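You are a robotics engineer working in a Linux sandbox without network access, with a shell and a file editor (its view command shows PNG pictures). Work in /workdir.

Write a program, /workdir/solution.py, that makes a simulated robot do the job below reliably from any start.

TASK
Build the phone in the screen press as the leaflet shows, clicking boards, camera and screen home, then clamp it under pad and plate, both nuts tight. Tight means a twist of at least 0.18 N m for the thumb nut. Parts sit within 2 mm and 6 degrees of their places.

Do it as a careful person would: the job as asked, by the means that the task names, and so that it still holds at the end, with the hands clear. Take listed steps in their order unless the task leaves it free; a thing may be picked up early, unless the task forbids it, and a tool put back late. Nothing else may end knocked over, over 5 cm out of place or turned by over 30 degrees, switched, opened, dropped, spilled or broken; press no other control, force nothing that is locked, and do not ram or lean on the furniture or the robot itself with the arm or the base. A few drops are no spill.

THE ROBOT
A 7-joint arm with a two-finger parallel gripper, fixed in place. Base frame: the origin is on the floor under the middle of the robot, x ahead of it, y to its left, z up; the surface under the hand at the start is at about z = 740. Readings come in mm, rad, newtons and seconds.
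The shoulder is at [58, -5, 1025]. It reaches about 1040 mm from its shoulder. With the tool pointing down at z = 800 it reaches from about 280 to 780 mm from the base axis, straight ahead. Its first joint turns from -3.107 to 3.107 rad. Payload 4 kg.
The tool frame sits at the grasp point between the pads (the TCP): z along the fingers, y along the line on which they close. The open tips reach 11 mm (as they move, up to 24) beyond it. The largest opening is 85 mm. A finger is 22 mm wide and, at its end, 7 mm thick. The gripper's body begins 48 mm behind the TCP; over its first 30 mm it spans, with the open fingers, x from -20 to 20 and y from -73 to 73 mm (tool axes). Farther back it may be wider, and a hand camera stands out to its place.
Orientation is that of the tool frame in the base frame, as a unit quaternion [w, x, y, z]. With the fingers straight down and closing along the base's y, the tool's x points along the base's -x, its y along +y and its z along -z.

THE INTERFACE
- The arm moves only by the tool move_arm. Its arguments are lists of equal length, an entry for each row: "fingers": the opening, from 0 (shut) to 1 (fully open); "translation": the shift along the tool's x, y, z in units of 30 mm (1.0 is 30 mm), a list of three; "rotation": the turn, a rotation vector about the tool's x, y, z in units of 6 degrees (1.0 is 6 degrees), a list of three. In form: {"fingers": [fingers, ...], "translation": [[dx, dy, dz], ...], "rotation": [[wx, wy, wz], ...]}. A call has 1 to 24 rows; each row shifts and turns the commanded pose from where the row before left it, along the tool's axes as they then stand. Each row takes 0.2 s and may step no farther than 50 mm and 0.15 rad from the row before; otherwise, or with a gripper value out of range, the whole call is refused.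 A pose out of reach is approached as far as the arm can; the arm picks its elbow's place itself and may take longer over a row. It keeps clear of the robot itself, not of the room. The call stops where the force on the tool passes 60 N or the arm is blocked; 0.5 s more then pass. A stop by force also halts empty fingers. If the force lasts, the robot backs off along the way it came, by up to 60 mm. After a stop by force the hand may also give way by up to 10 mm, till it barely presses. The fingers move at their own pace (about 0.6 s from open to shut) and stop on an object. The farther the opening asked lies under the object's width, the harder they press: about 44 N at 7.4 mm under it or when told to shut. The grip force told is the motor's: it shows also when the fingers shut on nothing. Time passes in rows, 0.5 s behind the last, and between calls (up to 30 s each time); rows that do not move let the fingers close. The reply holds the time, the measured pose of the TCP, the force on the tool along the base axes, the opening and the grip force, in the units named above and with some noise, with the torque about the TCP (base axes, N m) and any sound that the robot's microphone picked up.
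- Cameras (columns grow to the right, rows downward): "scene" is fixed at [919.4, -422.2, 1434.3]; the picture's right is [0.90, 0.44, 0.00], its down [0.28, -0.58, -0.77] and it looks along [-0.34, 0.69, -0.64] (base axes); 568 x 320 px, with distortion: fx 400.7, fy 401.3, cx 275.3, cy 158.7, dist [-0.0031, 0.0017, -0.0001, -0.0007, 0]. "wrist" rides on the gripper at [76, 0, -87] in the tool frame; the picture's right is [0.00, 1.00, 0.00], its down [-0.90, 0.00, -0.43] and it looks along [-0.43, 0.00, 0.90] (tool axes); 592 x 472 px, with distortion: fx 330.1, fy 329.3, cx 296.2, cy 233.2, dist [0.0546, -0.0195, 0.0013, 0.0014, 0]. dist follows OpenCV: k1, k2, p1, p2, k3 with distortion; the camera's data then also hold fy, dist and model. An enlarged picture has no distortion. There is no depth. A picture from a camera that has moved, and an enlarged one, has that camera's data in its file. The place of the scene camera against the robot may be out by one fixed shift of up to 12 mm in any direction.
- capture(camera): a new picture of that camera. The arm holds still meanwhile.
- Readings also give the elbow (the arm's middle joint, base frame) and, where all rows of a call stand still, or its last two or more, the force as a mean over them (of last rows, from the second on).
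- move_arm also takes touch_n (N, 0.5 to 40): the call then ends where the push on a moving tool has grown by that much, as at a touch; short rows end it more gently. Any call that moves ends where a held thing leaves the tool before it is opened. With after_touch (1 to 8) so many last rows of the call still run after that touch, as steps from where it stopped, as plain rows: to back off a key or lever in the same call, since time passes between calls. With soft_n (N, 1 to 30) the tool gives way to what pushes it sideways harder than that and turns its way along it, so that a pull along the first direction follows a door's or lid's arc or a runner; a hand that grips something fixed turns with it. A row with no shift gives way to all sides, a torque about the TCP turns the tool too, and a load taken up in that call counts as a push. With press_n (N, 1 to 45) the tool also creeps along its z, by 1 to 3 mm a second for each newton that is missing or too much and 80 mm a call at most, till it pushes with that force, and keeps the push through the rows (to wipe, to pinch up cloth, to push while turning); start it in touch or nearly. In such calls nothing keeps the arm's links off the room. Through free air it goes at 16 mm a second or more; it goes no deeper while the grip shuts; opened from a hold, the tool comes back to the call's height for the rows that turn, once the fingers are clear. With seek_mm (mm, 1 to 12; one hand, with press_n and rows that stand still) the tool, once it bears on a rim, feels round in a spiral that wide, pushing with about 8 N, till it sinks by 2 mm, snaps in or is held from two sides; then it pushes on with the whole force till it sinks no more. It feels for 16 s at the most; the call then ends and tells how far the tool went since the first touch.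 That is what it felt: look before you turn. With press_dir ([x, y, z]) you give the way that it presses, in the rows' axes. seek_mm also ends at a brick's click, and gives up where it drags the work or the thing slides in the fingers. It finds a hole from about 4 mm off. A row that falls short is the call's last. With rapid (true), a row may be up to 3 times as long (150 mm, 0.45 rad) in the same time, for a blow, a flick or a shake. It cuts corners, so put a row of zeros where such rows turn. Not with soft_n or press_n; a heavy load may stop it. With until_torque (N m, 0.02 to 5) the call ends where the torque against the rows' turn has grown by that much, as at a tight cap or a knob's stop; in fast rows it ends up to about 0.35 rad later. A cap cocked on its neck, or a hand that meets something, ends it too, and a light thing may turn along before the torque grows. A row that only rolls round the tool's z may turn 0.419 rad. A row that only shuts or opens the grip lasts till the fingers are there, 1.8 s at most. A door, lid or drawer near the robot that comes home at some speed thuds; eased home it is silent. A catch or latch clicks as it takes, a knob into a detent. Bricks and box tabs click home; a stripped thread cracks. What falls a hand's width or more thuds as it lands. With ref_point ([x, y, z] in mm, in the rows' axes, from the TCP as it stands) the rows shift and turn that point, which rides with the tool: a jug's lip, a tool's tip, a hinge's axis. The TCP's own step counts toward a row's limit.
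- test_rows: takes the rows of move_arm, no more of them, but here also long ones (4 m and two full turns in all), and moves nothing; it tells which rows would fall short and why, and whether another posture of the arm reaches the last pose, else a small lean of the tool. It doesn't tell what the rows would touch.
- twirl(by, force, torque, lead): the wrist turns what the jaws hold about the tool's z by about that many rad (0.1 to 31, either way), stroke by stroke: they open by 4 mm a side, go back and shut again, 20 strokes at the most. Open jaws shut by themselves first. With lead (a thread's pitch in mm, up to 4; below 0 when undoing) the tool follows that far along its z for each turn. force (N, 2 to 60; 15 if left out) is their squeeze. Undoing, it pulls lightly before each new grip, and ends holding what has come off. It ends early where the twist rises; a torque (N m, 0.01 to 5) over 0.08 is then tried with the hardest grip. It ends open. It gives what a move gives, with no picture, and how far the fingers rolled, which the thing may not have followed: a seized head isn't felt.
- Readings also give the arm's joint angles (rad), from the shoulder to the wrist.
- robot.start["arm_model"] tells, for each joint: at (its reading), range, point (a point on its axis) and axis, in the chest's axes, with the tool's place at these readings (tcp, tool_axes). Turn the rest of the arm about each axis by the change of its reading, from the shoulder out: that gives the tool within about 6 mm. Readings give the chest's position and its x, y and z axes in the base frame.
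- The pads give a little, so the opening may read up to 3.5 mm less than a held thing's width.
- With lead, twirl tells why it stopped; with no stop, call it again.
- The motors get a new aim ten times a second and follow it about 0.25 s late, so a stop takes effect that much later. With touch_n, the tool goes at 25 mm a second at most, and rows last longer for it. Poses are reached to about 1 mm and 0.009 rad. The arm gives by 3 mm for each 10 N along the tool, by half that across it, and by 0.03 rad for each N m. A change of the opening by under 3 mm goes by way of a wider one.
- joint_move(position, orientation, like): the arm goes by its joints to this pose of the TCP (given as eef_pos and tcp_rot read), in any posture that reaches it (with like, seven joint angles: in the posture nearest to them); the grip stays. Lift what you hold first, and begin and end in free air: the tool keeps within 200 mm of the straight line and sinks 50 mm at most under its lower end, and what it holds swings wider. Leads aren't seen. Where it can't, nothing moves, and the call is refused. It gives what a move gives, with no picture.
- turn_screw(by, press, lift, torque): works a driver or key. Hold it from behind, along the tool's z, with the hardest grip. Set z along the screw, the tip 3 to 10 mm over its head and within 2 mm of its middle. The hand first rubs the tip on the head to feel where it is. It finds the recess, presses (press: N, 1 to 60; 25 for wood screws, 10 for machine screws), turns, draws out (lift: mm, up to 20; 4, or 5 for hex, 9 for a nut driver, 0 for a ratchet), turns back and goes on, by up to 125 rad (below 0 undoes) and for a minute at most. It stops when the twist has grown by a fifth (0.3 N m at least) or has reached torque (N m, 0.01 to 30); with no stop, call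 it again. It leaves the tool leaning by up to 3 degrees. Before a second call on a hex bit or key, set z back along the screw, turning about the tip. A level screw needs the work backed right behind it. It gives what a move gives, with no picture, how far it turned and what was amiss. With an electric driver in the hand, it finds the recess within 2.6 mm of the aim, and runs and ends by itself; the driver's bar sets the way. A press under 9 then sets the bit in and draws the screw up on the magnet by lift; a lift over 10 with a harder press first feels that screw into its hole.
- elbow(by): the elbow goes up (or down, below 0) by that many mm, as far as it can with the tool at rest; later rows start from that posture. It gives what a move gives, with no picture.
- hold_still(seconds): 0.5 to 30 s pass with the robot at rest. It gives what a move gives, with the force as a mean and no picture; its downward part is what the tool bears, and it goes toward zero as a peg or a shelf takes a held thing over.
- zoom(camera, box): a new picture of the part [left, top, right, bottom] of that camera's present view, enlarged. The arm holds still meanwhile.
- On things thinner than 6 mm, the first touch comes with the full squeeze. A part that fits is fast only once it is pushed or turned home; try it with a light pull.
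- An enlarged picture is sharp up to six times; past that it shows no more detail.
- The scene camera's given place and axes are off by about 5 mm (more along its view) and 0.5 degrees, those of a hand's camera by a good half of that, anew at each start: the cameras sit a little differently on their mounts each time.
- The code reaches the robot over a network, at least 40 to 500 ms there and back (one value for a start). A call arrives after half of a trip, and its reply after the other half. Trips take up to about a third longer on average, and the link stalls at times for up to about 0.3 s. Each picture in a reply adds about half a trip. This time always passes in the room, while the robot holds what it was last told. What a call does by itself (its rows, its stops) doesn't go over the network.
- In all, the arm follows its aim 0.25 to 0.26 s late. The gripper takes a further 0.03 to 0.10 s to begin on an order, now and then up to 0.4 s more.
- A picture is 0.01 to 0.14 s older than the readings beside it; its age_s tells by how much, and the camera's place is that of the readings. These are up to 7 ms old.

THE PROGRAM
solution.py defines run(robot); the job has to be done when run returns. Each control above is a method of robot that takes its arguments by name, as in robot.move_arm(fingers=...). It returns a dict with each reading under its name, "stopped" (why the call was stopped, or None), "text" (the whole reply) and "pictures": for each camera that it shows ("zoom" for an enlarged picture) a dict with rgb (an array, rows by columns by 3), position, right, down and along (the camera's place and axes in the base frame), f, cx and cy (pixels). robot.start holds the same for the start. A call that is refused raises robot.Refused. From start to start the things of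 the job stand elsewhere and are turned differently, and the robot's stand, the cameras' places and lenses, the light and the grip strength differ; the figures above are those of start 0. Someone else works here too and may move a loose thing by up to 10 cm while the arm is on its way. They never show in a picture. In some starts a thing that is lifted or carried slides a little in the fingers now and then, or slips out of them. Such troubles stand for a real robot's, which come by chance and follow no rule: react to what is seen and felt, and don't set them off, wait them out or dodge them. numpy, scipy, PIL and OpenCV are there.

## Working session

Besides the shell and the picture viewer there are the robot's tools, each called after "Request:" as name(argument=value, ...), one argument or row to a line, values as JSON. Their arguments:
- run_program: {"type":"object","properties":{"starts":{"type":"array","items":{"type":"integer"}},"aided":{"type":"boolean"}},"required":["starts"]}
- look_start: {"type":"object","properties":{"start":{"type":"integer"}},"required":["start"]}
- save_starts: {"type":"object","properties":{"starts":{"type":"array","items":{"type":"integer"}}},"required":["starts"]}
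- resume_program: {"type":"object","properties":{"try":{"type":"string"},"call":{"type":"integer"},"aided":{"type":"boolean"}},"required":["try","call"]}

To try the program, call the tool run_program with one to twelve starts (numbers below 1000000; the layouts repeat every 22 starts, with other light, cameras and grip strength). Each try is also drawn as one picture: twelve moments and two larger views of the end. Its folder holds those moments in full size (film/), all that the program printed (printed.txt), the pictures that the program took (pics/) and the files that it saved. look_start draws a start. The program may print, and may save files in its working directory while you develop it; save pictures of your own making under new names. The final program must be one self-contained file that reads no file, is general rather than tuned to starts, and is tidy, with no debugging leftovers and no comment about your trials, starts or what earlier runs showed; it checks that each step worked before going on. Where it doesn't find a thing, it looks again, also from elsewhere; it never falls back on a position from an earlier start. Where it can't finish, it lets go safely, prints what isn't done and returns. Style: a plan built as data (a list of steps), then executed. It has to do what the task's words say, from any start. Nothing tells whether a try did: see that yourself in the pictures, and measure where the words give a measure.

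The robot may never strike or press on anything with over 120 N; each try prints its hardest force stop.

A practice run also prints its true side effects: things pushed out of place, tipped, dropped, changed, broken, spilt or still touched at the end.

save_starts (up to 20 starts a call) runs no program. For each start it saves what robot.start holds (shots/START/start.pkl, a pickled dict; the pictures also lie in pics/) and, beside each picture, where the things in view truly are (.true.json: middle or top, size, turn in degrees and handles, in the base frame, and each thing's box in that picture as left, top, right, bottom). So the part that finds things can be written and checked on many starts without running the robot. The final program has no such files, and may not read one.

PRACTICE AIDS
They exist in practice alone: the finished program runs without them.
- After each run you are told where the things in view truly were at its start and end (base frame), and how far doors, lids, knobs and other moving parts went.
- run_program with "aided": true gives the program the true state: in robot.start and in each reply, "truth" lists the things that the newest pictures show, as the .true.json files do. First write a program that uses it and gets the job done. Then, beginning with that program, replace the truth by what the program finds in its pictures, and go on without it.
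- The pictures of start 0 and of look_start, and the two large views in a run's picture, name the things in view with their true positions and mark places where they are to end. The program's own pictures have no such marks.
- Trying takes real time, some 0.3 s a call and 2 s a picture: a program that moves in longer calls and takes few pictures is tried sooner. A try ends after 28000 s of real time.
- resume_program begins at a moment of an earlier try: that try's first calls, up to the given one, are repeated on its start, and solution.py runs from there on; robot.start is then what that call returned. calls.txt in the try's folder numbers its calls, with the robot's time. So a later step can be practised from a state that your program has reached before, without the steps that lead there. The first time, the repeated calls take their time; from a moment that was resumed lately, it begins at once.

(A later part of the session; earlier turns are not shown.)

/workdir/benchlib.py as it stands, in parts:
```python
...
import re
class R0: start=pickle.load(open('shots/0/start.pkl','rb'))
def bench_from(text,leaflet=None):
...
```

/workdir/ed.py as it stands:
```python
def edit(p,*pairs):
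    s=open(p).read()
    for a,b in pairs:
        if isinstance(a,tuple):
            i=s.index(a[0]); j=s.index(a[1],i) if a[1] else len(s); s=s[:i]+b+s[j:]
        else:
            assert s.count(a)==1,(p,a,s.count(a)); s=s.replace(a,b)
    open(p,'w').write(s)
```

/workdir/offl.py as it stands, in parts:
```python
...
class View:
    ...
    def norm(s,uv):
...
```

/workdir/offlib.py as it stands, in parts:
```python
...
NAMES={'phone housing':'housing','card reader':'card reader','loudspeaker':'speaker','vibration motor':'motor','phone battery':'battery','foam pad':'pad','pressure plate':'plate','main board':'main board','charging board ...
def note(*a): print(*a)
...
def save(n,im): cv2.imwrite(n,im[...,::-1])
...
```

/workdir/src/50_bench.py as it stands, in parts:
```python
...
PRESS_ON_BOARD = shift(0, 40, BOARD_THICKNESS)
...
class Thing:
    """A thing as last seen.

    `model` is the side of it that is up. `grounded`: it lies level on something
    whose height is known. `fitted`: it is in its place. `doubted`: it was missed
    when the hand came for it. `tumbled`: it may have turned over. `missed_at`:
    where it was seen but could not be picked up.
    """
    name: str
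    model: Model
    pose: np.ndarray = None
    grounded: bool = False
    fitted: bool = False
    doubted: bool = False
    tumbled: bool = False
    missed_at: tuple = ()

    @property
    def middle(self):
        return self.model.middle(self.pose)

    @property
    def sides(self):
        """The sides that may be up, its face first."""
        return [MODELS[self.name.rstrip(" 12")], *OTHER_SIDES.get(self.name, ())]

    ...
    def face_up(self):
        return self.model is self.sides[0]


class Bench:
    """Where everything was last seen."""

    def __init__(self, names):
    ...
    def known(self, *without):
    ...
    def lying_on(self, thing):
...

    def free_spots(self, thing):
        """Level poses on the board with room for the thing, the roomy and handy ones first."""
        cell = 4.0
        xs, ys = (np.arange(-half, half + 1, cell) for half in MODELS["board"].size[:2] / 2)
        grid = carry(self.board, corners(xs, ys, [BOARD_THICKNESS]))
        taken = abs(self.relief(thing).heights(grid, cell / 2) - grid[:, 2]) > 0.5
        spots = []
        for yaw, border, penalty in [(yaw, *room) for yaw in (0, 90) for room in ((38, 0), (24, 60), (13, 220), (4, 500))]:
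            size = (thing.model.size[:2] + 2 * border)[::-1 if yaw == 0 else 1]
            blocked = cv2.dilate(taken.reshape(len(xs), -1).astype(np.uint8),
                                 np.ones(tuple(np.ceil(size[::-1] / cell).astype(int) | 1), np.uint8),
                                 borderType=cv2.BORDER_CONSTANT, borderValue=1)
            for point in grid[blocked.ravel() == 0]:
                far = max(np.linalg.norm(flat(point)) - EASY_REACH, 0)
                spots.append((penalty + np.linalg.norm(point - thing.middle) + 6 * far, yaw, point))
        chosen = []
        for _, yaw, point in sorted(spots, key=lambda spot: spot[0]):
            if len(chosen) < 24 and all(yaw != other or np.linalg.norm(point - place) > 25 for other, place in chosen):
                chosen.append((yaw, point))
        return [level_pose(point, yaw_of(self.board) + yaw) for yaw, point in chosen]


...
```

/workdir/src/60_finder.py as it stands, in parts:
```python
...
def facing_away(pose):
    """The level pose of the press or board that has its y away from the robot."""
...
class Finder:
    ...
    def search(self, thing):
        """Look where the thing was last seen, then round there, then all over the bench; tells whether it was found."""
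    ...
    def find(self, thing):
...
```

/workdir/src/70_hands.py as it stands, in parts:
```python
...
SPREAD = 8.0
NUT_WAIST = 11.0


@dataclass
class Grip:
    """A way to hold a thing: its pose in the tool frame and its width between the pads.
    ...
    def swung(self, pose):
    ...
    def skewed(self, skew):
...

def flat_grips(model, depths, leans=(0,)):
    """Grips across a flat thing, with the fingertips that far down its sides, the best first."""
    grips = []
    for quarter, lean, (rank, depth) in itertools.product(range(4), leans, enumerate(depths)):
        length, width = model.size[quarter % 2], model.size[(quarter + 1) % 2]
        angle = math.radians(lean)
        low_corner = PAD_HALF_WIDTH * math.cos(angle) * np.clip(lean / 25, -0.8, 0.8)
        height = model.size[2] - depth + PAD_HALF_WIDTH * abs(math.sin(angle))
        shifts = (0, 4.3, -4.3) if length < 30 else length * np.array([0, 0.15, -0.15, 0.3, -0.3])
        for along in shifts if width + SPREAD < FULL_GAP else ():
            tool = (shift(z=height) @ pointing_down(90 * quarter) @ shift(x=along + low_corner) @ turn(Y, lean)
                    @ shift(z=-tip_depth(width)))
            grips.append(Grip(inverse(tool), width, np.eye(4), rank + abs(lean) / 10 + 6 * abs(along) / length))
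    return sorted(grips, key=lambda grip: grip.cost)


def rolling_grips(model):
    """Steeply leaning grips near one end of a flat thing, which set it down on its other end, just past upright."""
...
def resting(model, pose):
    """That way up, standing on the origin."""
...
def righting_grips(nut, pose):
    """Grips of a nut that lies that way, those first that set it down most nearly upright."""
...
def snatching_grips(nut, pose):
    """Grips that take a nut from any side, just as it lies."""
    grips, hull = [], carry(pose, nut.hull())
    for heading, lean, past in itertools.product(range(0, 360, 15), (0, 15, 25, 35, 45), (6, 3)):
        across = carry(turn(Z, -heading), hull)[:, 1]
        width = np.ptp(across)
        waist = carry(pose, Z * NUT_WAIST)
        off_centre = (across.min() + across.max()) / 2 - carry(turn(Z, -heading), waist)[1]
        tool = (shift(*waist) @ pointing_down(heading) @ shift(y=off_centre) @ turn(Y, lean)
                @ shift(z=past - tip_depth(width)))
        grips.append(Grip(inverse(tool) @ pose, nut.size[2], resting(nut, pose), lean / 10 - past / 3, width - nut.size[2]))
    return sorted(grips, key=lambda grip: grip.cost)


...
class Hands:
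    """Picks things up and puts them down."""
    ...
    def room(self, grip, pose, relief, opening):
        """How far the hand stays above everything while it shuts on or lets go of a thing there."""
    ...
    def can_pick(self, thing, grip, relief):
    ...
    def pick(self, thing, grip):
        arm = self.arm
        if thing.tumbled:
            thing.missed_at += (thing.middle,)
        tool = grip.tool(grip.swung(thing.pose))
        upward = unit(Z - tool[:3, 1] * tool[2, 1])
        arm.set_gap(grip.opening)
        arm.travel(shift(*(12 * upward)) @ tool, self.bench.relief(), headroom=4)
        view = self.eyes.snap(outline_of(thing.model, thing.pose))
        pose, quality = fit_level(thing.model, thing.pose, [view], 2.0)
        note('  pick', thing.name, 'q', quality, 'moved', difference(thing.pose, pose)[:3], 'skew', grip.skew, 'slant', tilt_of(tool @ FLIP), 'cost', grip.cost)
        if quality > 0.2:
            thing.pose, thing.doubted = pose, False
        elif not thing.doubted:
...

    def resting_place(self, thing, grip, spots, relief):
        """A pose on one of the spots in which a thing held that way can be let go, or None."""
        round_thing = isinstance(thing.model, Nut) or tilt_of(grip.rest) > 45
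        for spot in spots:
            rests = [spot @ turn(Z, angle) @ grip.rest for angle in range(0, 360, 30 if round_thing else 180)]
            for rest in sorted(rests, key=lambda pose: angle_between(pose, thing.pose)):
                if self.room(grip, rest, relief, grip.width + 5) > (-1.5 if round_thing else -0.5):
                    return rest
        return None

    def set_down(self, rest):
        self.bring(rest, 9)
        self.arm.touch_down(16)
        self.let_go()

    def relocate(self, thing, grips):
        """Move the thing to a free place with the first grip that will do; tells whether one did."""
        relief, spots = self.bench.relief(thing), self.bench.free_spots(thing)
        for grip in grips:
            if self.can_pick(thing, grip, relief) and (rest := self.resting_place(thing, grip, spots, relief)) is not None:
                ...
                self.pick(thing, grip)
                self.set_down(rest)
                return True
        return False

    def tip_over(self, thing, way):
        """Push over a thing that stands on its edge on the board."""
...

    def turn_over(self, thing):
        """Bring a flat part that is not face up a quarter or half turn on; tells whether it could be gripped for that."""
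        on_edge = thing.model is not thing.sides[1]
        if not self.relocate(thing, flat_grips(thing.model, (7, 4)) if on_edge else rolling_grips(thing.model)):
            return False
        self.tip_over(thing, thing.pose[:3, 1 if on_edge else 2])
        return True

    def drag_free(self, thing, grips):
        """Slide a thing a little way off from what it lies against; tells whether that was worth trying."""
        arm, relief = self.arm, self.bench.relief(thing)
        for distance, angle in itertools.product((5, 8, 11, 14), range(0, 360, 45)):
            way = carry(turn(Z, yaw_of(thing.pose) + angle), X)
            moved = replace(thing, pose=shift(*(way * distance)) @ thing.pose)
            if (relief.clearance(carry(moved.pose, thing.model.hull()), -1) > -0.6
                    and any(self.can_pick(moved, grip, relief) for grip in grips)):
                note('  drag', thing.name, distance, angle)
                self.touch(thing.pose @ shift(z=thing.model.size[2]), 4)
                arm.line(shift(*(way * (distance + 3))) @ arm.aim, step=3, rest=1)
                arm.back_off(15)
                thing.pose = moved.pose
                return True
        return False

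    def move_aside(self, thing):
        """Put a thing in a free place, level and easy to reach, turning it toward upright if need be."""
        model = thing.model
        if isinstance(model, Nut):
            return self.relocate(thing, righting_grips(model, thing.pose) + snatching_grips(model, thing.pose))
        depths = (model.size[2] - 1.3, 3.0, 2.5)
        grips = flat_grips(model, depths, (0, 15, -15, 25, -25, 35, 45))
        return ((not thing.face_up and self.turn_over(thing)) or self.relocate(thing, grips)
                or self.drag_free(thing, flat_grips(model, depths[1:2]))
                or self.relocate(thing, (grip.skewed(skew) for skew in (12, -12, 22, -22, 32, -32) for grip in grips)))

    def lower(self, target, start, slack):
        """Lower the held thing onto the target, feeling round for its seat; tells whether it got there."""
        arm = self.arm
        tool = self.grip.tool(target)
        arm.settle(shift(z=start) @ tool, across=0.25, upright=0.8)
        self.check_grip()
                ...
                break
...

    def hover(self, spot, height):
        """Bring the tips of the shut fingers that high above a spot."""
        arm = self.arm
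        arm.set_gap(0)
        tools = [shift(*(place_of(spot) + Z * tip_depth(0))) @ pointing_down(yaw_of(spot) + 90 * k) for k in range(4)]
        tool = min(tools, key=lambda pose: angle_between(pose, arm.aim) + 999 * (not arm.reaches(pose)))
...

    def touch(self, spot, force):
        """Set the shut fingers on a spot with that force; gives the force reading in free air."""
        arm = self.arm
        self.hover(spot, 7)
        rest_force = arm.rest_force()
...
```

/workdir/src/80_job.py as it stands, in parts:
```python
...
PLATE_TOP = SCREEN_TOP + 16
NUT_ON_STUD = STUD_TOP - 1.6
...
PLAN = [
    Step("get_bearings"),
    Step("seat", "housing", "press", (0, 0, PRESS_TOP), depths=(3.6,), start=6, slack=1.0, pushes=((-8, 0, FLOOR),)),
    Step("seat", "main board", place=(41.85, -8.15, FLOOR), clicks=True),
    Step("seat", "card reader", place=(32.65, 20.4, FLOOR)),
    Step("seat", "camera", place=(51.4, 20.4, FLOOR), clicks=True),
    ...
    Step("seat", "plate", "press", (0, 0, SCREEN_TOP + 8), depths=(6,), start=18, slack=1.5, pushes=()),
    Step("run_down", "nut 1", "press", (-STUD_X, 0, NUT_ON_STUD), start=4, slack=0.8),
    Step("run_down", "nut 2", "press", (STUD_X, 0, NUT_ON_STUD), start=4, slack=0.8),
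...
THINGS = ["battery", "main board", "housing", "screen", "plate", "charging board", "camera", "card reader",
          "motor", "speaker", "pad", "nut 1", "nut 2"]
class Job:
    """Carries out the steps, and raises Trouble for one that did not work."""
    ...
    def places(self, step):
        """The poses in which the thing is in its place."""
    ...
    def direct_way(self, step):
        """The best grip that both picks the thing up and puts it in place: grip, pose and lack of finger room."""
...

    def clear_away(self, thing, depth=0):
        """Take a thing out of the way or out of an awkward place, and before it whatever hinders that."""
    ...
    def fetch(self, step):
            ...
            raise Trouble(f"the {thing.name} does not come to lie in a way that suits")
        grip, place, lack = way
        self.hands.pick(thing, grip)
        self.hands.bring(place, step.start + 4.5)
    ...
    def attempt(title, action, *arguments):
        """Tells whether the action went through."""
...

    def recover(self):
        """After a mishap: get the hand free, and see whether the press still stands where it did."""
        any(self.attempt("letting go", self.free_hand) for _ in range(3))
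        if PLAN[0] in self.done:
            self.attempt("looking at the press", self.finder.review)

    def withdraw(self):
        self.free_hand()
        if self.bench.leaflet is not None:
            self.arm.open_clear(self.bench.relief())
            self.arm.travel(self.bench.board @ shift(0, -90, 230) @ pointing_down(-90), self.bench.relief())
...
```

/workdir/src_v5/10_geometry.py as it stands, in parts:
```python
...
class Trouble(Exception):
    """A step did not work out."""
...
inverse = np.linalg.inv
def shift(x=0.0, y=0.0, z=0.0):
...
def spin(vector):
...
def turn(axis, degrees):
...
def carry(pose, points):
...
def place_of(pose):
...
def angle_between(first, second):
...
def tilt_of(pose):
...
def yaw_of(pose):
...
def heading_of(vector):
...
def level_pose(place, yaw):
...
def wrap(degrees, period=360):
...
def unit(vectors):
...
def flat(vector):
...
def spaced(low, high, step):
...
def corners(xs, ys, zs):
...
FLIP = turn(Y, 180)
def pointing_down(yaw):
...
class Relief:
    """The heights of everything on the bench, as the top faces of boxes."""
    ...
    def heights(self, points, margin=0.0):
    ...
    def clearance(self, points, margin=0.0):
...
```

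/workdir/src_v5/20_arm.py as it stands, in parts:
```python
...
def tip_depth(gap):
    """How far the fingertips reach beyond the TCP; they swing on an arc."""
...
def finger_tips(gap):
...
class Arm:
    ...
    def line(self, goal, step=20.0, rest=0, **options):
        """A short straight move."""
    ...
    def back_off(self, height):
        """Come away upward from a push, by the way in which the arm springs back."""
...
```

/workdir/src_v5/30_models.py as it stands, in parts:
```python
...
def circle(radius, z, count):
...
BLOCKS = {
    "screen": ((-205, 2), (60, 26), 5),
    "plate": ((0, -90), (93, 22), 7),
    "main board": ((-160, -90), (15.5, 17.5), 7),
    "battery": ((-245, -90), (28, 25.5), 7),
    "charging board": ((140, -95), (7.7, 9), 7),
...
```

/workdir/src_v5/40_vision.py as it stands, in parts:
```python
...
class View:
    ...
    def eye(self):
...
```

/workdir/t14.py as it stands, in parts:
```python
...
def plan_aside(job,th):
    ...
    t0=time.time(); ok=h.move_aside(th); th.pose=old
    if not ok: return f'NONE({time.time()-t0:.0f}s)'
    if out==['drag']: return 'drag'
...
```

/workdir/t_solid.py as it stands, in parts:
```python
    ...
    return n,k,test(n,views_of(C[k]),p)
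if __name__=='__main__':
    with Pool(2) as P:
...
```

```bash
cd /workdir && cp -r src src_v6 && cat > e1.py <<'EOF'
from ed import edit
edit('src/50_bench.py',
 ("""    when the hand came for it. `tumbled`: it may have turned over. `missed_at`:
    where it was seen but could not be picked up.
""","""    when the hand came for it. `tumbled`: it may have turned over. `missed_at`:
    where it was seen but could not be picked up. `put_at`: where it has been put
    aside.
"""),
 ("""    missed_at: tuple = ()
""","""    missed_at: tuple = ()
    put_at: tuple = ()
"""),
 ("""    def free_spots(self, thing):
""",'''    def pile_on(self, thing):
        """The loose things that lie on it or on one another there, the topmost first."""
        pile = [thing]
        for lower in pile:
            pile += [other for other in self.lying_on(lower) if not other.fitted and other not in pile]
        return pile[:0:-1]

    def near(self, thing, margin):
        """The loose things that come that near to it as seen from above, the nearest first."""
        outline = Relief(-math.inf, [thing.model.top(thing.pose)])
        others = [other for other in self.known(thing) if not other.fitted
                  and outline.clearance(carry(other.pose, other.model.hull(4)), margin) < math.inf]
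        return sorted(others, key=lambda other: np.linalg.norm(other.middle - thing.middle))

    def free_spots(self, thing):
'''),
 ("""                spots.append((penalty + np.linalg.norm(point - thing.middle) + 6 * far, yaw, point))
""","""                tried = sum(np.linalg.norm(point - place) < 30 for place in thing.put_at)
                spots.append((penalty + np.linalg.norm(point - thing.middle) + 6 * far + 200 * tried, yaw, point))
"""),
)
edit('src/70_hands.py',
 ("""        tool = grip.tool(grip.swung(thing.pose))
        if arm.line(shift(*(0.8""","""        for other in self.bench.pile_on(thing):
            other.tumbled = True
        tool = grip.tool(grip.swung(thing.pose))
        if arm.line(shift(*(0.8"""),
 (("    def resting_place(","    def set_down("),'''    def can_roll(self, thing, relief):
        return any(self.can_pick(thing, grip, relief) for grip in rolling_grips(thing.model))

    def resting_place(self, thing, grip, spots, relief):
        """A pose on one of the spots in which a thing held that way can be let go and dealt with further, or None."""
        upended = isinstance(thing.model, Nut) or tilt_of(grip.rest) > 45
        to_be_rolled = thing.face_down and not upended
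        for spot in spots:
            rests = [spot @ turn(Z, angle) @ grip.rest for angle in range(0, 360, 30 if upended or to_be_rolled else 180)]
            for rest in sorted(rests, key=lambda pose: angle_between(pose, thing.pose)):
                if (self.room(grip, rest, relief, grip.width + 5) > (-1.5 if upended else -0.5)
                        and (not to_be_rolled or self.can_roll(replace(thing, pose=rest), relief))):
                    return rest
        return None

'''),
 ("""                self.set_down(rest)
                return True
""","""                self.set_down(rest)
                thing.put_at += (place_of(rest),)
                return True
"""),
 (("    def turn_over(","    def lower("),'''    def turn_over(self, thing):
        """Bring a flat part that is not face up a quarter or half turn on; tells whether it could be gripped for that."""
        rolled = thing.face_down
        if not self.relocate(thing, rolling_grips(thing.model) if rolled else flat_grips(thing.model, (7, 4))):
            return False
        self.tip_over(thing, thing.pose[:3, 2 if rolled else 1])
        return True

    def slides(self, thing, relief):
        """The shifts that nothing bars the thing from, the short ones first."""
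        hull, shifts = carry(thing.pose, thing.model.hull(4)), []
        least = min(relief.clearance(hull, -1), 0) - 0.6
        for angle in yaw_of(self.bench.board) + np.arange(0, 360, 45):
            steps = np.outer((5, 8, 11, 15, 20, 26), carry(turn(Z, angle), X))
            shifts += itertools.takewhile(lambda step: relief.clearance(hull + step, -1) > least, steps)
        return sorted(shifts, key=lambda step: round(np.linalg.norm(step)))

    def drag(self, thing, step, relief):
        """Slide the thing under the shut fingertips; tells whether there was room to set them on it."""
        arm, top = self.arm, Relief(-math.inf, [thing.model.top(thing.pose)])
        for (x, y), angle in itertools.product(FINGERHOLDS, range(0, 360, 30)):
            spot = level_pose(thing.middle, yaw_of(self.bench.board) + angle) @ shift(x, y)
            poke = Grip(inverse(FLIP @ shift(z=-tip_depth(0))), 0, spot)
            spot = shift(z=-top.clearance(carry(poke.tool(spot), finger_tips(0)))) @ spot
            if all(self.room(poke, shift(*part) @ spot, relief, 0) > 0.3 for part in np.linspace(0, step, 4)):
                note('  drag', thing.name, step, (x, y), angle)
                self.touch(spot, 4, quarters=1)
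                arm.line(shift(*(step + 3 * unit(step))) @ arm.aim, step=3, rest=1)
                arm.back_off(15)
                thing.pose, thing.tumbled = shift(*step) @ thing.pose, thing.tumbled or not thing.grounded
                return True
        return False

    def drag_free(self, thing, grips):
        """Slide a thing off from what it lies against, to where one of the grips will do; tells whether it could."""
        relief = self.bench.relief(thing)
        lowest = carry(thing.pose, thing.model.hull())[:, 2].min()
        for step in self.slides(thing, relief):
            fallen = replace(thing, pose=level_pose(flat(thing.middle) + step + Z * lowest, yaw_of(thing.pose)))
            if any(self.can_pick(fallen, grip, relief) for grip in grips) and self.drag(thing, step, relief):
                return True
        return False

    def shove(self, thing):
        """Slide a thing for which there is no grip in some direction, so that it comes to lie differently."""
        relief = self.bench.relief(thing)
        steps = [*self.arm.dice.permutation(self.slides(thing, relief)), *self.arm.dice.permutation(circle(8, 0, 8))]
        if not any(self.drag(thing, step, relief) for step in steps):
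            raise Trouble(f"there is no way to get at the {thing.name}")

    def move_aside(self, thing):
        """Put a thing in a free place, level and easy to reach, turning it toward upright if need be."""
        model = thing.model
        if isinstance(model, Nut):
            return self.relocate(thing, righting_grips(model, thing.pose) + snatching_grips(model, thing.pose))
        depths = (model.size[2] - 1.3, 3.0, 2.5)
        grips = flat_grips(model, depths, (0, 15, -15, 25, -25, 35, 45))
        return ((not thing.face_up and self.turn_over(thing)) or self.relocate(thing, grips)
                or self.drag_free(thing, flat_grips(model, depths[1:2]))
                or self.relocate(thing, (grip.skewed(skew) for skew in (12, -12, 22, -22, 32, -32) for grip in grips)))

'''),
 ("""    def hover(self, spot, height):
        \"\"\"Bring the tips of the shut fingers that high above a spot.\"\"\"""",
  """    def hover(self, spot, height, quarters=4):
        \"\"\"Bring the tips of the shut fingers that high above a spot, in the handiest of so many quarter turns.\"\"\""""),
 ("""pointing_down(yaw_of(spot) + 90 * k) for k in range(4)]""","""pointing_down(yaw_of(spot) + 90 * k) for k in range(quarters)]"""),
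 ("def touch(self, spot, force):","def touch(self, spot, force, quarters=4):"),
 ("self.hover(spot, 7)","self.hover(spot, 7, quarters)"),
 ("NUT_WAIST = 11.0\n","NUT_WAIST = 11.0\nFINGERHOLDS = sorted(itertools.product((0, 5, -5, 9, -9), (0, 5, -5)), key=np.linalg.norm)\n"),
)
edit('src/50_bench.py',
 ("""        return self.model is self.sides[0]
""","""        return self.model is self.sides[0]

    @property
    def face_down(self):
        return self.model in self.sides[1:2]
"""))
edit('src/80_job.py',
 (("    def clear_away(","        grip, place, lack = way\n"),'''    def move_one(self, things):
        """Put aside the first of the things that can be moved; tells whether there was one or it had gone already."""
        for thing in things:
            before = thing.middle
            if self.finder.search(thing):
                if np.linalg.norm(thing.middle - before) > 15:
                    return True
                if self.hands.move_aside(thing):
                    self.finder.find(thing)
                    return True
        return False

    def choose_way(self, step):
        """Clear the press and free the thing, one move at a time, until there is a direct way into its place."""
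        bench, thing = self.bench, self.things[step.thing]
        for _ in range(10):
            awkward = next((other for other in bench.near(bench.press, -3) if other is not thing), thing)
            if not self.move_one(bench.pile_on(awkward)):
                if awkward is thing and (way := self.direct_way(step)):
                    return way
                neighbours = [one for other in bench.near(awkward, 30) for one in (*bench.pile_on(other), other)]
                if not self.move_one(dict.fromkeys([awkward, *neighbours])):
                    self.hands.shove(awkward)
                    self.finder.find(awkward)
            self.finder.find(thing)
        raise Trouble(f"the {thing.name} does not come to lie in a way that suits")

    def fetch(self, step):
        """Pick the thing up and hold it over its place; gives that place and the lack of finger room there."""
        thing = self.things[step.thing]
'''),
 ("        grip, place, lack = way\n","        grip, place, lack = self.choose_way(step)\n"),
 (("    def recover(","    def withdraw("),'''    def recover(self):
        """After a mishap: get the hand free, look for what it held, and see whether the press still stands where it did."""
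        thing = self.hands.held
        any(self.attempt("letting go", self.free_hand) for _ in range(3))
        if thing:
            self.attempt("looking round", self.finder.find, thing)
        if PLAN[0] in self.done:
            self.attempt("looking at the press", self.finder.review)

'''),
)
EOF
./py e1.py && ./build.sh && ls shots | head -30 && cat offlib.py | cut -c1-200 | head -60 && ls shots/0 shots/0/pics && head -c 900 shots/0/pics/000_scene.true.json
```

```text
2425 solution.py
0
1
2
3
4
5
6
7
8
9
import glob,pickle
src=''.join(open(f).read() for f in sorted(glob.glob('/workdir/src/[1-9]*.py')))
exec(compile(src,'src','exec'))
np.set_printoptions(precision=2,suppress=True,linewidth=170)
NAMES={'phone housing':'housing','card reader':'card reader','loudspeaker':'speaker','vibration motor':'motor','phone battery':'battery','foam pad':'pad','pressure plate':'plate','main board':'main bo
def note(*a): print(*a)
def mkview(o,mount=np.eye(4),gains=np.ones(3)):
    v=View(list(o['pictures'].values())[0],mount,gains)
    for b in finger_boxes(o['gap'])+[PALM]: v.hide(o['tool'],b,1.5)
    return v
def draw(model,pose,v):
    im=(np.clip(v.rgb,0,1)*255*(0.6+0.4*v.open[...,None])).astype(np.uint8).copy()
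    for f in model.faces:
        if f.edges: cv2.polylines(im,[(v.project(carry(pose,np.c_[f.outline,np.full(len(f.outline),f.z)]))*16).astype(np.int32)],True,(255,0,255),1,cv2.LINE_AA,4)
    return im
def save(n,im): cv2.imwrite(n,im[...,::-1])
def desc(model,pose): return f"{model.middle(pose)} yaw {swing_and_yaw(pose)[1]:.1f} tilt {tilt_of(pose):.1f}"
def edge_report(model,items,window=1.3,prior=1.0,minn=6):
    """items: (pose, view). per model edge: offset along the normal and height, for far and near sides"""
    E=model.edges; acc={}
    for pose,v in items:
        t=trace_edges(model,pose,v,window)
        if not t: continue
        n=t['plane']@pose[:3,:3]
        for k,i in enumerate(t['index']):
            f=model.faces[int(E['face'][i])]
            nn=E['normal'][i]
            key=(int(E['face'][i]),(float(round(nn[0],1))+0,float(round(nn[1],1))+0) if len(f.outline)<=8 and len(f.outline)!=8 or f.outline.shape[0]==8 and max(abs(nn))>.99 else 'r',bool(t['facing'][
            acc.setdefault(key,[]).append((n[k]@nn,n[k][2],t['miss'][k],t['weight'][k],E['point'][i]@nn))
    for key in sorted(acc,key=str):
        a=np.array(acc[key])
        if a[:,3].sum()<minn: continue
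        st=robust_step(a[:,:2],a[:,2],a[:,3],0.25,np.array([.1,1/prior**2]),np.zeros(2))
        r=a[:,2]+a[:,:2]@st
        slope=a[:,1]/a[:,0]
        print(f"face {key[0]:2d} n {str(key[1]):12s} {'near' if key[2] else 'far ':4s} at {np.median(a[:,4]):7.2f} out {st[0]:5.2f} dz {st[1]:5.2f} n {a[:,3].sum():5.0f} mad {np.median(abs(r)):.2f} sl
def views005():
    L=pickle.load(open('runs/005_start0/log.pkl','rb')); c=np.load('corr0.npy'); out=[]
    for o in L:
        p,R=o['tool']; T=shift(*p); T[:3,:3]=R; o['tool']=T; o['gap']=85.6
        out.append(mkview(o,shift(*c[:3])@spin(c[3:])))
    return out

def load010(s):
    L,truth,st=pickle.load(open(f'runs/010_start{s}/log.pkl','rb'))
    gains=white_balance([mkview(o) for o in L if o['tag']=='screen press'])
    vs=[mkview(o,gains=gains) for o in L if o['tag']=='screen press']
    t=[t for t in truth if t['name']=='screen press'][0]
    pose,mount=calibrate(MODELS['press'],shift(t['centre'][0],t['centre'][1],746)@turn(Z,-45),vs)
    return L,truth,st,pose,mount,gains
def load017(s):
    L,truth,st=pickle.load(open(f'runs/017_start{s}/log.pkl','rb'))
    gains=white_balance([mkview(o) for o in L])
    return [mkview(o,gains=gains) for o in L],truth,st

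import json,os
from PIL import Image
def load_pic(path):
    d=json.load(open(path[:-4]+'.json')); d['rgb']=np.array(Image.open(path).convert('RGB')); return d
def camera_offset(s):
shots/0:
pics
start.pkl

shots/0/pics:
000_scene.json
000_scene.png
000_scene.true.json
000_wrist.json
000_wrist.png
000_wrist.true.json
{"time_s": 0.0, "things": [{"name": "phone housing", "centre": [537.0, 453.0, 749.0], "size": [128.0, 60.0, 5.0], "yaw": -45.0, "tilt": 0, "foot_top_z": [746.0, 751.0], "box": [279, 117, 312, 145]}, {"name": "card reader", "centre": [721.0, 7.0, 756.0], "size": [17.0, 14.0, 5.0], "yaw": -45.0, "tilt": 0, "foot_top_z": [753.0, 758.0], "box": [282, 263, 291, 272]}, {"name": "loudspeaker", "centre": [707.0, 99.0, 756.0], "size": [19.0, 16.0, 5.0], "yaw": -45.0, "tilt": 0, "foot_top_z": [753.0, 758.0], "box": [294, 228, 304, 238]}, {"name": "vibration motor", "centre": [742.0, 64.0, 756.0], "size": [19.0, 12.0, 5.0], "yaw": -45.0, "tilt": 0, "foot_top_z": [753.0, 758.0], "box": [303, 245, 311, 255]}, {"name": "phone battery", "centre": [438.0, 437.0, 758.0], "size": [60.0, 55.0, 5.0], "yaw": 47.0, "tilt": 0, "foot_top_z": [756.0, 761.0], "box": [250, 115, 275, 130]}, {"name": "foam pad", "ce
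```

```bash
cd /workdir && cat > harness.py <<'EOF'
from offlib import *
import offlib,sys,time,collections
from scipy.optimize import linprog
class R0: start=pickle.load(open('shots/0/start.pkl','rb'))
LOG=[]
offlib.note=lambda *a: LOG.append(' '.join(str(x) for x in a))
offlib.desc=lambda p: f"{place_of(p).round()} yaw {yaw_of(p):.0f} tilt {tilt_of(p):.0f}"
def layout(s):
    b=Bench(THINGS); k=0
    for t in json.load(open(f'shots/{s}/pics/000_scene.true.json'))['things']:
        n=NAMES.get(t['name'])
        if n is None: continue
        p=np.array(t['centre'])
        if n=='board': b.board=level_pose((p[0],p[1],740),t['yaw']); continue
        if n=='nut': k+=1; n=f'nut {k}'
        th=b.things[n]; th.pose=level_pose((*p[:2],t['foot_top_z'][0]),t['yaw']); th.grounded=True
    b.press.pose=facing_away(b.press.pose); b.press.pose[2,3]=746
    b.board=facing_away(b.board) if b.board is not None else b.press.pose@inverse(PRESS_ON_BOARD)
    for n,th in b.things.items():
        if th.pose is None and n in BLOCKS:
            (x,y),_,h=BLOCKS[n]; th.pose=b.board@shift(x,y,6+h); th.grounded=True
    b.leaflet=(b.board@shift(30,277,135)@turn(X,60),(200,161))
    return b
def settle(b,th,most=50):
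    rel=b.relief(th,*[o for o in b.known(th) if o in getattr(th,'above',())]); m=th.model
    xy=flat(th.middle); yaw=yaw_of(th.pose)
    if isinstance(m,Nut):
        for _ in range(40):
            up=tilt_of(th.pose); p=shift(*xy)@resting(m,th.pose); pts=carry(p,m.hull()); h=rel.heights(pts); z=(h-pts[:,2]).max()
            low=rel.heights(xy[None])[0]
            if z<low+1: break
            k=(h-pts[:,2]).argmax(); xy=xy+2*unit(flat(xy-pts[k]))
        th.pose=shift(z=z)@p; th.grounded=up<2; return
    st=max(1.0,m.radius/30); x,y=m.size[:2]/2-0.05
    pts=corners(spaced(-x,x,st),spaced(-y,y,st),[0]); sw=np.zeros(3)
    for _ in range(80):
        w=carry(spin(sw)@turn(Z,yaw),pts); h=rel.heights(w+xy)
        r=linprog([1,0,0],A_ub=-np.c_[np.ones(len(w)),w[:,:2]],b_ub=-h,bounds=[(None,None)]*3); c,a,bb=r.x
        n=unit(np.array([-a,-bb,1.])); ax=np.cross(Z,n); new=unit(ax)*math.acos(min(n[2],1))
        if math.degrees(np.linalg.norm(new))>most: xy=xy+1.5*unit(flat(n)); sw=np.zeros(3); continue
        if np.linalg.norm(new-sw)<0.03: break
        sw=(sw+new)/2
    p=shift(*xy)@spin(sw if np.linalg.norm(sw)>0.01 else np.zeros(3))@turn(Z,yaw)
    th.pose=shift(z=-rel.clearance(carry(p,pts)))@p; th.grounded=tilt_of(th.pose)<3
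class FakeArm(Arm):
    def line(s,*a,**k): return dict(stopped=None)
    def back_off(s,h): pass
class FakeHands(Hands):
    def pick(s,th,g): s.held,s.grip=th,g; s.pile=s.bench.pile_on(th); s.acts.append('pick')
    def set_down(s,rest):
        th=s.held; th.pose=rest; s.held=None
        if isinstance(th.model,Nut):
            if tilt_of(rest)<30: th.pose=level_pose(place_of(rest),0)
            settle(s.bench,th)
        elif tilt_of(rest)<30: th.grounded=True
        for o in s.pile[::-1]: settle(s.bench,o)
    def tip_over(s,th,way):
        way=unit(flat(way)); th.pose=level_pose(th.middle+12*way,heading_of(way)); th.model=th.sides[0]; settle(s.bench,th); s.acts.append('tip')
    def touch(s,*a,**k): pass
    def drag(s,th,step,rel):
        ok=Hands.drag(s,th,step,rel)
        if ok:
            th.above=s.bench.pile_on(th); settle(s.bench,th); s.acts.append('drag')
            for o in th.above[::-1]: settle(s.bench,o)
            th.above=()
        return ok
    def shove(s,th): s.acts.append('SHOVE'); Hands.shove(s,th)
class FakeFinder:
    def search(s,t): return True
    find=search
def job_for(b):
    j=Job.__new__(Job); j.bench=b; j.things=b.things; j.arm=FakeArm(R0); j.hands=FakeHands(j.arm,b,None); j.hands.acts=[]; j.finder=FakeFinder(); return j
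def fit_in(j,st):
    th=j.things[st.thing]; pile=j.bench.pile_on(th); th.pose=j.places(st)[0]; th.fitted=True; th.model=th.sides[0]
    if st.action=='run_down': th.pose=shift(z=PLATE_TOP-NUT_ON_STUD)@th.pose
    for o in pile[::-1]: settle(j.bench,o)
STEPS=[s for s in PLAN if s.thing]
def case(seed):
    d=np.random.default_rng(seed); b=layout(seed%10); j=job_for(b); k=d.integers(len(STEPS))
    if any(t.pose is None for t in b.things.values()): return None
    for st in STEPS[:k]: fit_in(j,st)
    st=STEPS[k]; th=j.things[st.thing]; pile=b.pile_on(th)
    u=d.uniform(0.05,1.1); a,z=th.middle,place_of(j.places(st)[0]); small=th.model.radius<30
    xy=a+(z-a)*min(u,1)+d.normal(0,14 if small else 5,3)
    yaw=d.uniform(0,360) if small else yaw_of(th.pose)+wrap(yaw_of(j.places(st)[0])-yaw_of(th.pose))*min(u,1)+d.normal(0,10)
    th.pose=level_pose(xy,yaw)
    if isinstance(th.model,Nut): th.pose=th.pose@turn(Y,d.choice([0,0,0,66,90,180]))
    elif len(th.sides)>1: th.model=th.sides[d.choice([0,0,0,1,1,len(th.sides)-1])]
    for o in pile[::-1]:
        o.above=(th,); settle(b,o); o.above=()
    settle(b,th,50 if th.model in th.sides[:2] else 5)
    return j,st,th
if __name__=='__main__':
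    stat=collections.Counter(); verbose=len(sys.argv)>3
    for seed in range(int(sys.argv[1]),int(sys.argv[2])):
        c=case(seed)
        if c is None: continue
        j,st,th=c; LOG.clear(); t0=time.time()
        head=f"{seed} {th.name} side {th.sides.index(th.model)} at {carry(inverse(j.bench.press.pose),th.middle).round()} yaw {yaw_of(inverse(j.bench.press.pose)@th.pose):.0f} tilt {tilt_of(th.pose):.0f}"
        try: j.choose_way(st); res='ok'
        except Trouble as e: res=str(e)
        acts=j.hands.acts; stat[min(len(acts),5) if res=='ok' else 'fail']+=1
        if res!='ok' or len(acts)>3 or 'SHOVE' in acts or verbose: print(head,'|',res,' '.join(acts),f'{time.time()-t0:.0f}s',flush=True)
        if verbose: print('\n'.join(LOG))
    print(stat)
EOF
(timeout 550 ./py harness.py 0 150 > h1.txt 2>&1 &) ; timeout 550 ./py harness.py 150 300 > h2.txt 2>&1; sleep 5; cat h1.txt h2.txt
```

```text
Traceback (most recent call last):
  File "/workdir/harness.py", line 96, in <module>
    c=case(seed)
  File "/workdir/harness.py", line 79, in case
    d=np.random.default_rng(seed); b=layout(seed%10); j=job_for(b); k=d.integers(len(STEPS))
                                     ~~~~~~^^^^^^^^^
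  File "/workdir/harness.py", line 17, in layout
    b.press.pose=facing_away(b.press.pose); b.press.pose[2,3]=746
                 ~~~~~~~~~~~^^^^^^^^^^^^^^
  File "src", line 1395, in facing_away
  File "src", line 50, in place_of
TypeError: 'NoneType' object is not subscriptable
Traceback (most recent call last):
  File "/workdir/harness.py", line 96, in <module>
    c=case(seed)
  File "/workdir/harness.py", line 79, in case
    d=np.random.default_rng(seed); b=layout(seed%10); j=job_for(b); k=d.integers(len(STEPS))
                                     ~~~~~~^^^^^^^^^
  File "/workdir/harness.py", line 17, in layout
    b.press.pose=facing_away(b.press.pose); b.press.pose[2,3]=746
                 ~~~~~~~~~~~^^^^^^^^^^^^^^
  File "src", line 1395, in facing_away
  File "src", line 50, in place_of
TypeError: 'NoneType' object is not subscriptable
```

```bash
cd /workdir && python - <<'EOF'
import json
for s in range(10):
    T=json.load(open(f'shots/{s}/pics/000_scene.true.json'))['things']
    print(s,[t['name'][:9] for t in T] if s==0 else len(T))
EOF
grep -n "^NAMES" offlib.py
```

```text
0 ['phone hou', 'card read', 'loudspeak', 'vibration', 'phone bat', 'foam pad', 'pressure ', 'main boar', 'charging ', 'selfie ca', 'new scree', 'thumb nut', 'thumb nut', 'blue job ', 'screen pr']
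1 15
2 13
3 13
4 15
5 16
6 13
7 15
8 15
9 13
5:NAMES={'phone housing':'housing','card reader':'card reader','loudspeaker':'speaker','vibration motor':'motor','phone battery':'battery','foam pad':'pad','pressure plate':'plate','main board':'main board','charging board':'charging board','selfie camera':'camera','new screen':'screen','thumb nut':'nut','screen press':'press','blue job board':'board'}
```

```bash
cd /workdir && python - <<'EOF'
import json
for s in range(10):
    N={t['name'] for c in('scene','wrist') for t in json.load(open(f'shots/{s}/pics/000_{c}.true.json'))['things']}
    if s==0: A=N
    print(s,A-N,N-A)
EOF
grep -l "middle" runs/025_start88/* | head; ls runs/025_start88 runs/025_start88/pics | head -20
```

```text
0 set() set()
1 set() set()
2 {'blue job board', 'screen press'} set()
3 {'blue job board', 'screen press'} set()
4 set() set()
5 set() {'screen leaflet'}
6 {'blue job board', 'screen press'} set()
7 set() set()
8 set() set()
9 {'blue job board', 'screen press'} set()
runs/025_start88/solution.py
runs/025_start88:
calls.txt
film
film.png
pics
printed.txt
solution.py

runs/025_start88/pics:
000_scene.json
000_scene.png
000_wrist.json
000_wrist.png
002_scene.json
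002_scene.png
004_wrist.json
004_wrist.png
007_wrist.json
007_wrist.png
009_wrist.jsongrep: runs/025_start88/film: Is a directory
grep: runs/025_start88/pics: Is a directory
```

```bash
cd /workdir && cat > e2.py <<'EOF'
from ed import edit
edit('harness.py',("    b.press.pose=facing_away(b.press.pose);","    if b.press.pose is None: b.press.pose=facing_away(b.things['plate'].pose)@shift(0,130,0)\n    b.press.pose=facing_away(b.press.pose);"))
EOF
./py e2.py; (timeout 550 ./py harness.py 0 150 > h1.txt 2>&1 &) ; timeout 550 ./py harness.py 150 300 > h2.txt 2>&1; sleep 5; cat h1.txt h2.txt
```

```text
77 housing side 0 at [-61.  24.  41.] yaw -1 tilt 37 | ok drag drag drag drag pick 3s
95 motor side 1 at [-30.  43.  22.] yaw -143 tilt 0 | ok drag pick pick tip 8s
104 pad side 0 at [63. 21. 46.] yaw -17 tilt 36 | ok drag drag drag drag drag pick 2s
Counter({1: 50, 0: 49, 2: 27, 3: 21, 5: 2, 4: 1})
154 camera side 1 at [107. -33.   2.] yaw 73 tilt 0 | ok pick drag pick pick tip 16s
160 housing side 0 at [-71.  15.  46.] yaw -23 tilt 38 | ok drag drag drag drag drag 2s
170 plate side 0 at [-13.   9.  54.] yaw 2 tilt 33 | the plate does not come to lie in a way that suits drag drag drag drag drag drag drag drag drag drag 4s
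209 pad side 0 at [69. 15. 50.] yaw -23 tilt 32 | ok drag drag drag drag pick 3s
215 nut 1 side 0 at [207. 134.   2.] yaw 74 tilt 180 | there is no way to get at the nut 1 SHOVE 4s
216 nut 2 side 0 at [76. 62.  8.] yaw -146 tilt 180 | there is no way to get at the nut 2 SHOVE 4s
226 nut 1 side 0 at [ -1. -58.  13.] yaw 84 tilt 90 | ok SHOVE drag SHOVE drag pick 5s
228 screen side 0 at [-97. -20.  42.] yaw 15 tilt 38 | ok drag drag drag drag drag drag pick 2s
232 screen side 0 at [-53. -15.  46.] yaw 3 tilt 41 | ok drag drag drag drag drag drag pick 2s
239 plate side 0 at [  6. -83.   4.] yaw -0 tilt 0 | ok SHOVE drag SHOVE drag pick pick 30s
268 screen side 0 at [-80. -22.  43.] yaw 7 tilt 40 | the screen does not come to lie in a way that suits drag drag drag drag drag drag drag drag drag pick 4s
287 nut 2 side 0 at [118.   4.   8.] yaw -155 tilt 180 | ok SHOVE drag SHOVE drag pick pick pick 14s
299 plate side 0 at [  7. -75.   4.] yaw -1 tilt 0 | ok SHOVE drag SHOVE drag SHOVE drag SHOVE drag SHOVE drag SHOVE drag SHOVE drag pick pick 79s
Counter({1: 54, 0: 35, 2: 27, 3: 21, 5: 9, 'fail': 4})
```

```bash
cd /workdir && cat > e2.py <<'EOF'
from ed import edit
edit('src/70_hands.py',
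("steps = np.outer((5, 8, 11, 15, 20, 26), carry","steps = np.outer((5, 8, 11, 15, 20, 26, 33, 41, 50, 60, 70), carry"),
("for part in np.linspace(0, step, 4)):","for part in np.linspace(0, step, 6)):"),
("""            if any(self.can_pick(fallen, grip, relief) for grip in grips) and self.drag(thing, step, relief):
""","""            if (relief.clearance(carry(fallen.pose, thing.model.hull(4)), -1) > -2.5
                    and any(self.can_pick(fallen, grip, relief) for grip in grips) and self.drag(thing, step, relief)):
"""))
EOF
./py e2.py; cat > t_h.py <<'EOF'
from harness import *
for seed in map(int,sys.argv[1:]):
    j,st,th=case(seed); h=j.hands; rel=j.bench.relief(th)
    print(seed,th.name,th.middle.round(),np.linalg.norm(flat(th.middle)).round(),tilt_of(th.pose))
    for name,G in (('right',righting_grips(th.model,th.pose)),('snatch',snatching_grips(th.model,th.pose))):
        r=np.array([h.room(g,th.pose,rel,g.opening) for g in G]); print(name,len(G),'reach',np.isfinite(r).sum(),'best',r.max() if len(r) else None)
EOF
./py t_h.py 215 216 226 287; for s in 77 104 160 170 209 228 232 239 268 299; do ./py harness.py $s $((s+1)) v | head -1; done
```

```text
215 nut 1 [817. 363. 748.] 894.0 180.0
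right 1170 reach 138 best -3.5850576332254604
snatch 240 reach 26 best -2.7085583801532493
216 nut 2 [709. 368. 754.] 799.0 180.0
right 1170 reach 336 best -15.045502007448363
snatch 240 reach 68 best -6.437641476114095
226 nut 1 [570. 338. 759.] 663.0 90.0
right 373 reach 108 best -9.946692010619927
snatch 240 reach 154 best -8.233369249500583
287 nut 2 [592. 334. 754.] 680.0 180.0
right 1170 reach 729 best -0.9871104198978173
snatch 240 reach 148 best -1.1069004264375053
77 housing side 0 at [-61.  24.  41.] yaw -1 tilt 37 | ok drag 0s
104 pad side 0 at [63. 21. 46.] yaw -17 tilt 36 | ok drag drag drag 1s
160 housing side 0 at [-71.  15.  46.] yaw -23 tilt 38 | ok drag 0s
170 plate side 0 at [-13.   9.  54.] yaw 2 tilt 33 | ok drag drag 1s
209 pad side 0 at [69. 15. 50.] yaw -23 tilt 32 | ok drag drag drag 1s
228 screen side 0 at [-97. -20.  42.] yaw 15 tilt 38 | ok drag pick 1s
232 screen side 0 at [-53. -15.  46.] yaw 3 tilt 41 | ok drag pick pick 3s
239 plate side 0 at [  6. -83.   4.] yaw -0 tilt 0 | ok drag 2s
268 screen side 0 at [-80. -22.  43.] yaw 7 tilt 40 | ok drag pick 1s
299 plate side 0 at [  7. -75.   4.] yaw -1 tilt 0 | ok drag 2sException ignored on flushing sys.stdout:
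BrokenPipeError: [Errno 32] Broken pipe
```

```bash
cd /workdir && cat > e2.py <<'EOF'
from ed import edit
edit('src/70_hands.py',
("for heading, lean, past in itertools.product(range(0, 360, 15), (0, 15, 25, 35, 45), (6, 3)):",
 "for heading, lean, past, along in itertools.product(range(0, 360, 15), (0, 15, 25, 35, 45), (6, 3, 0), (0, 6, -6)):"),
("""                @ shift(z=past - tip_depth(width)))
        grips.append(Grip(inverse(tool) @ pose, nut.size[2], resting(nut, pose), lean / 10 - past / 3, width - nut.size[2]))
""","""                @ shift(along, 0, past - tip_depth(width)))
        cost = lean / 10 - past / 2 + abs(along) / 3
        grips.append(Grip(inverse(tool) @ pose, nut.size[2], resting(nut, pose), cost, width - nut.size[2]))
"""))
EOF
./py e2.py; ./py t_h.py 215 216 226 287 | grep snatch; (timeout 560 ./py harness.py 300 600 > h1.txt 2>&1 &) ; timeout 560 ./py harness.py 600 900 > h2.txt 2>&1; sleep 5; cat h1.txt h2.txt
```

```text
snatch 1080 reach 128 best 2.538367812003912
snatch 1080 reach 306 best 3.330977713774473
snatch 1080 reach 687 best 12.751106213764842
snatch 1080 reach 670 best 4.624064066906158
305 charging board side 1 at [  2. -17.  24.] yaw -93 tilt 0 | ok drag pick pick tip 2s
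320 camera side 1 at [96. -1. 22.] yaw 115 tilt 0 | ok drag drag pick pick tip 3s
344 card reader side 1 at [150. -84.  10.] yaw 39 tilt 48 | ok drag pick pick tip 2s
422 camera side 1 at [108. -26.   2.] yaw -120 tilt 0 | ok drag pick pick tip 2s
449 nut 1 side 0 at [237.  68.   8.] yaw 3 tilt 180 | ok pick pick pick pick 8s
472 camera side 1 at [106. -46.   2.] yaw -87 tilt 0 | ok drag pick pick tip 2s
473 charging board side 1 at [ 57. -61.   7.] yaw 107 tilt 22 | ok drag pick pick tip 1s
561 card reader side 1 at [81. 22. 22.] yaw 71 tilt 0 | ok drag pick pick tip 2s
Counter({1: 108, 0: 97, 2: 59, 3: 28, 4: 7, 5: 1})
615 nut 1 side 0 at [130.  86.   8.] yaw 151 tilt 180 | ok pick pick pick pick 8s
618 card reader side 1 at [109. -41.   2.] yaw -142 tilt 0 | ok drag pick pick tip 2s
644 speaker side 1 at [ 76. -93.   2.] yaw -136 tilt 0 | ok drag pick pick tip 3s
676 housing side 0 at [-79.  16.  45.] yaw -6 tilt 43 | ok pick SHOVE drag 1s
683 nut 2 side 0 at [112. -16.   8.] yaw 147 tilt 180 | ok pick pick pick pick 13s
844 motor side 1 at [160. -65.   9.] yaw -86 tilt 44 | ok drag pick pick tip 2s
851 camera side 1 at [110. -30.   2.] yaw 146 tilt 0 | ok drag pick pick tip 2s
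852 card reader side 1 at [67.  4. 27.] yaw 94 tilt 17 | ok drag pick pick tip 2s
855 nut 2 side 0 at [121.  48.   8.] yaw -37 tilt 180 | ok pick pick pick pick 9s
Counter({1: 129, 0: 87, 2: 42, 3: 34, 4: 8})
```

```bash
cd /workdir && cat > e2.py <<'EOF'
from ed import edit
edit('src/70_hands.py',
("""        arm, top = self.arm, Relief(-math.inf, [thing.model.top(thing.pose)])
""","""        arm, hull = self.arm, carry(thing.pose, thing.model.hull(2))
"""),
("""            poke = Grip(inverse(FLIP @ shift(z=-tip_depth(0))), 0, spot)
            spot = shift(z=-top.clearance(carry(poke.tool(spot), finger_tips(0)))) @ spot
            if all(self.room(poke, shift""","""            points = carry(inverse(spot), hull)
            spot = spot @ shift(z=points[np.all(abs(points[:, :2]) < (13.5, 9.5), axis=1), 2].max())
            if all(self.room(POKE, shift"""),
("""def flat_grips(model""","""POKE = Grip(shift(z=tip_depth(0)) @ FLIP, 0, np.eye(4))


def flat_grips(model"""))
edit('harness.py',("""    settle(b,th,50 if th.model in th.sides[:2] else 5)
""","""    if seed>=1000:
        later=[j.things[s.thing] for s in STEPS[k+1:] if j.things[s.thing].model.radius<45]
        if later:
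            o=later[d.integers(len(later))]; keep=th.pose; th.pose=None; op=b.pile_on(o)
            o.pose=level_pose(xy+d.normal(0,12+o.model.radius/2,3),d.uniform(0,360))
            for q in op[::-1]:
                q.above=(o,); settle(b,q); q.above=()
            settle(b,o,40); th.pose=keep
    settle(b,th,50 if th.model in th.sides[:2] else 5)
"""))
EOF
./py e2.py; (timeout 400 ./py harness.py 1000 1150 > h1.txt 2>&1 &) ; timeout 400 ./py harness.py 1150 1300 > h2.txt 2>&1; sleep 5; cat h1.txt h2.txt | grep -E "SHOVE|Counter|way|Error|File|( [a-z]+){6} [0-9]+s"; grep -E "^press|gains" runs/025_start95/printed.txt runs/025_start97/printed.txt; python - <<'EOF'
from PIL import Image
fs=[f'runs/025_start95/pics/{n}_zoom.png' for n in (921,923,925,927)]+[f'runs/025_start97/pics/{n}_zoom.png' for n in (111,113,336,338)]
im=Image.new('RGB',(4*400,2*320))
for k,f in enumerate(fs): im.paste(Image.open(f).resize((400,320)),(k%4*400,k//4*320))
im.save('v/m1.png')
EOF
```

```text
1206 camera side 0 at [68.  3. 27.] yaw -36 tilt 23 | ok pick SHOVE drag pick 13s
1261 plate side 0 at [  4. -77.  18.] yaw 1 tilt 37 | ok SHOVE drag SHOVE drag pick 19s
1262 plate side 0 at [  -0. -101.   23.] yaw -11 tilt 44 | ok SHOVE drag pick 13s
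1273 nut 1 side 0 at [-84. -60.  13.] yaw 106 tilt 90 | ok SHOVE drag SHOVE drag pick pick 31s
Counter({2: 49, 1: 37, 0: 31, 3: 23, 4: 8, 5: 2})
runs/025_start95/printed.txt:press [505.43 413.32 747.35] yaw -45.1 tilt 0.6 q 0.65 gains [1.02 1.   0.98]
runs/025_start95/printed.txt:press [504.79 413.2  745.99] yaw -45.0 tilt 0.0 q 0.74 mount [-0.61  0.21  0.63] [ 0.11 -0.08 -0.22]
runs/025_start97/printed.txt:press [611.46 237.82 749.53] yaw -44.9 tilt 0.4 q 0.61 gains [0.94 1.   1.08]
runs/025_start97/printed.txt:press [610.76 236.69 746.14] yaw -44.9 tilt 0.0 q 0.72 mount [-3.44 -0.13  0.94] [ 0.11  0.22 -0.06]
```

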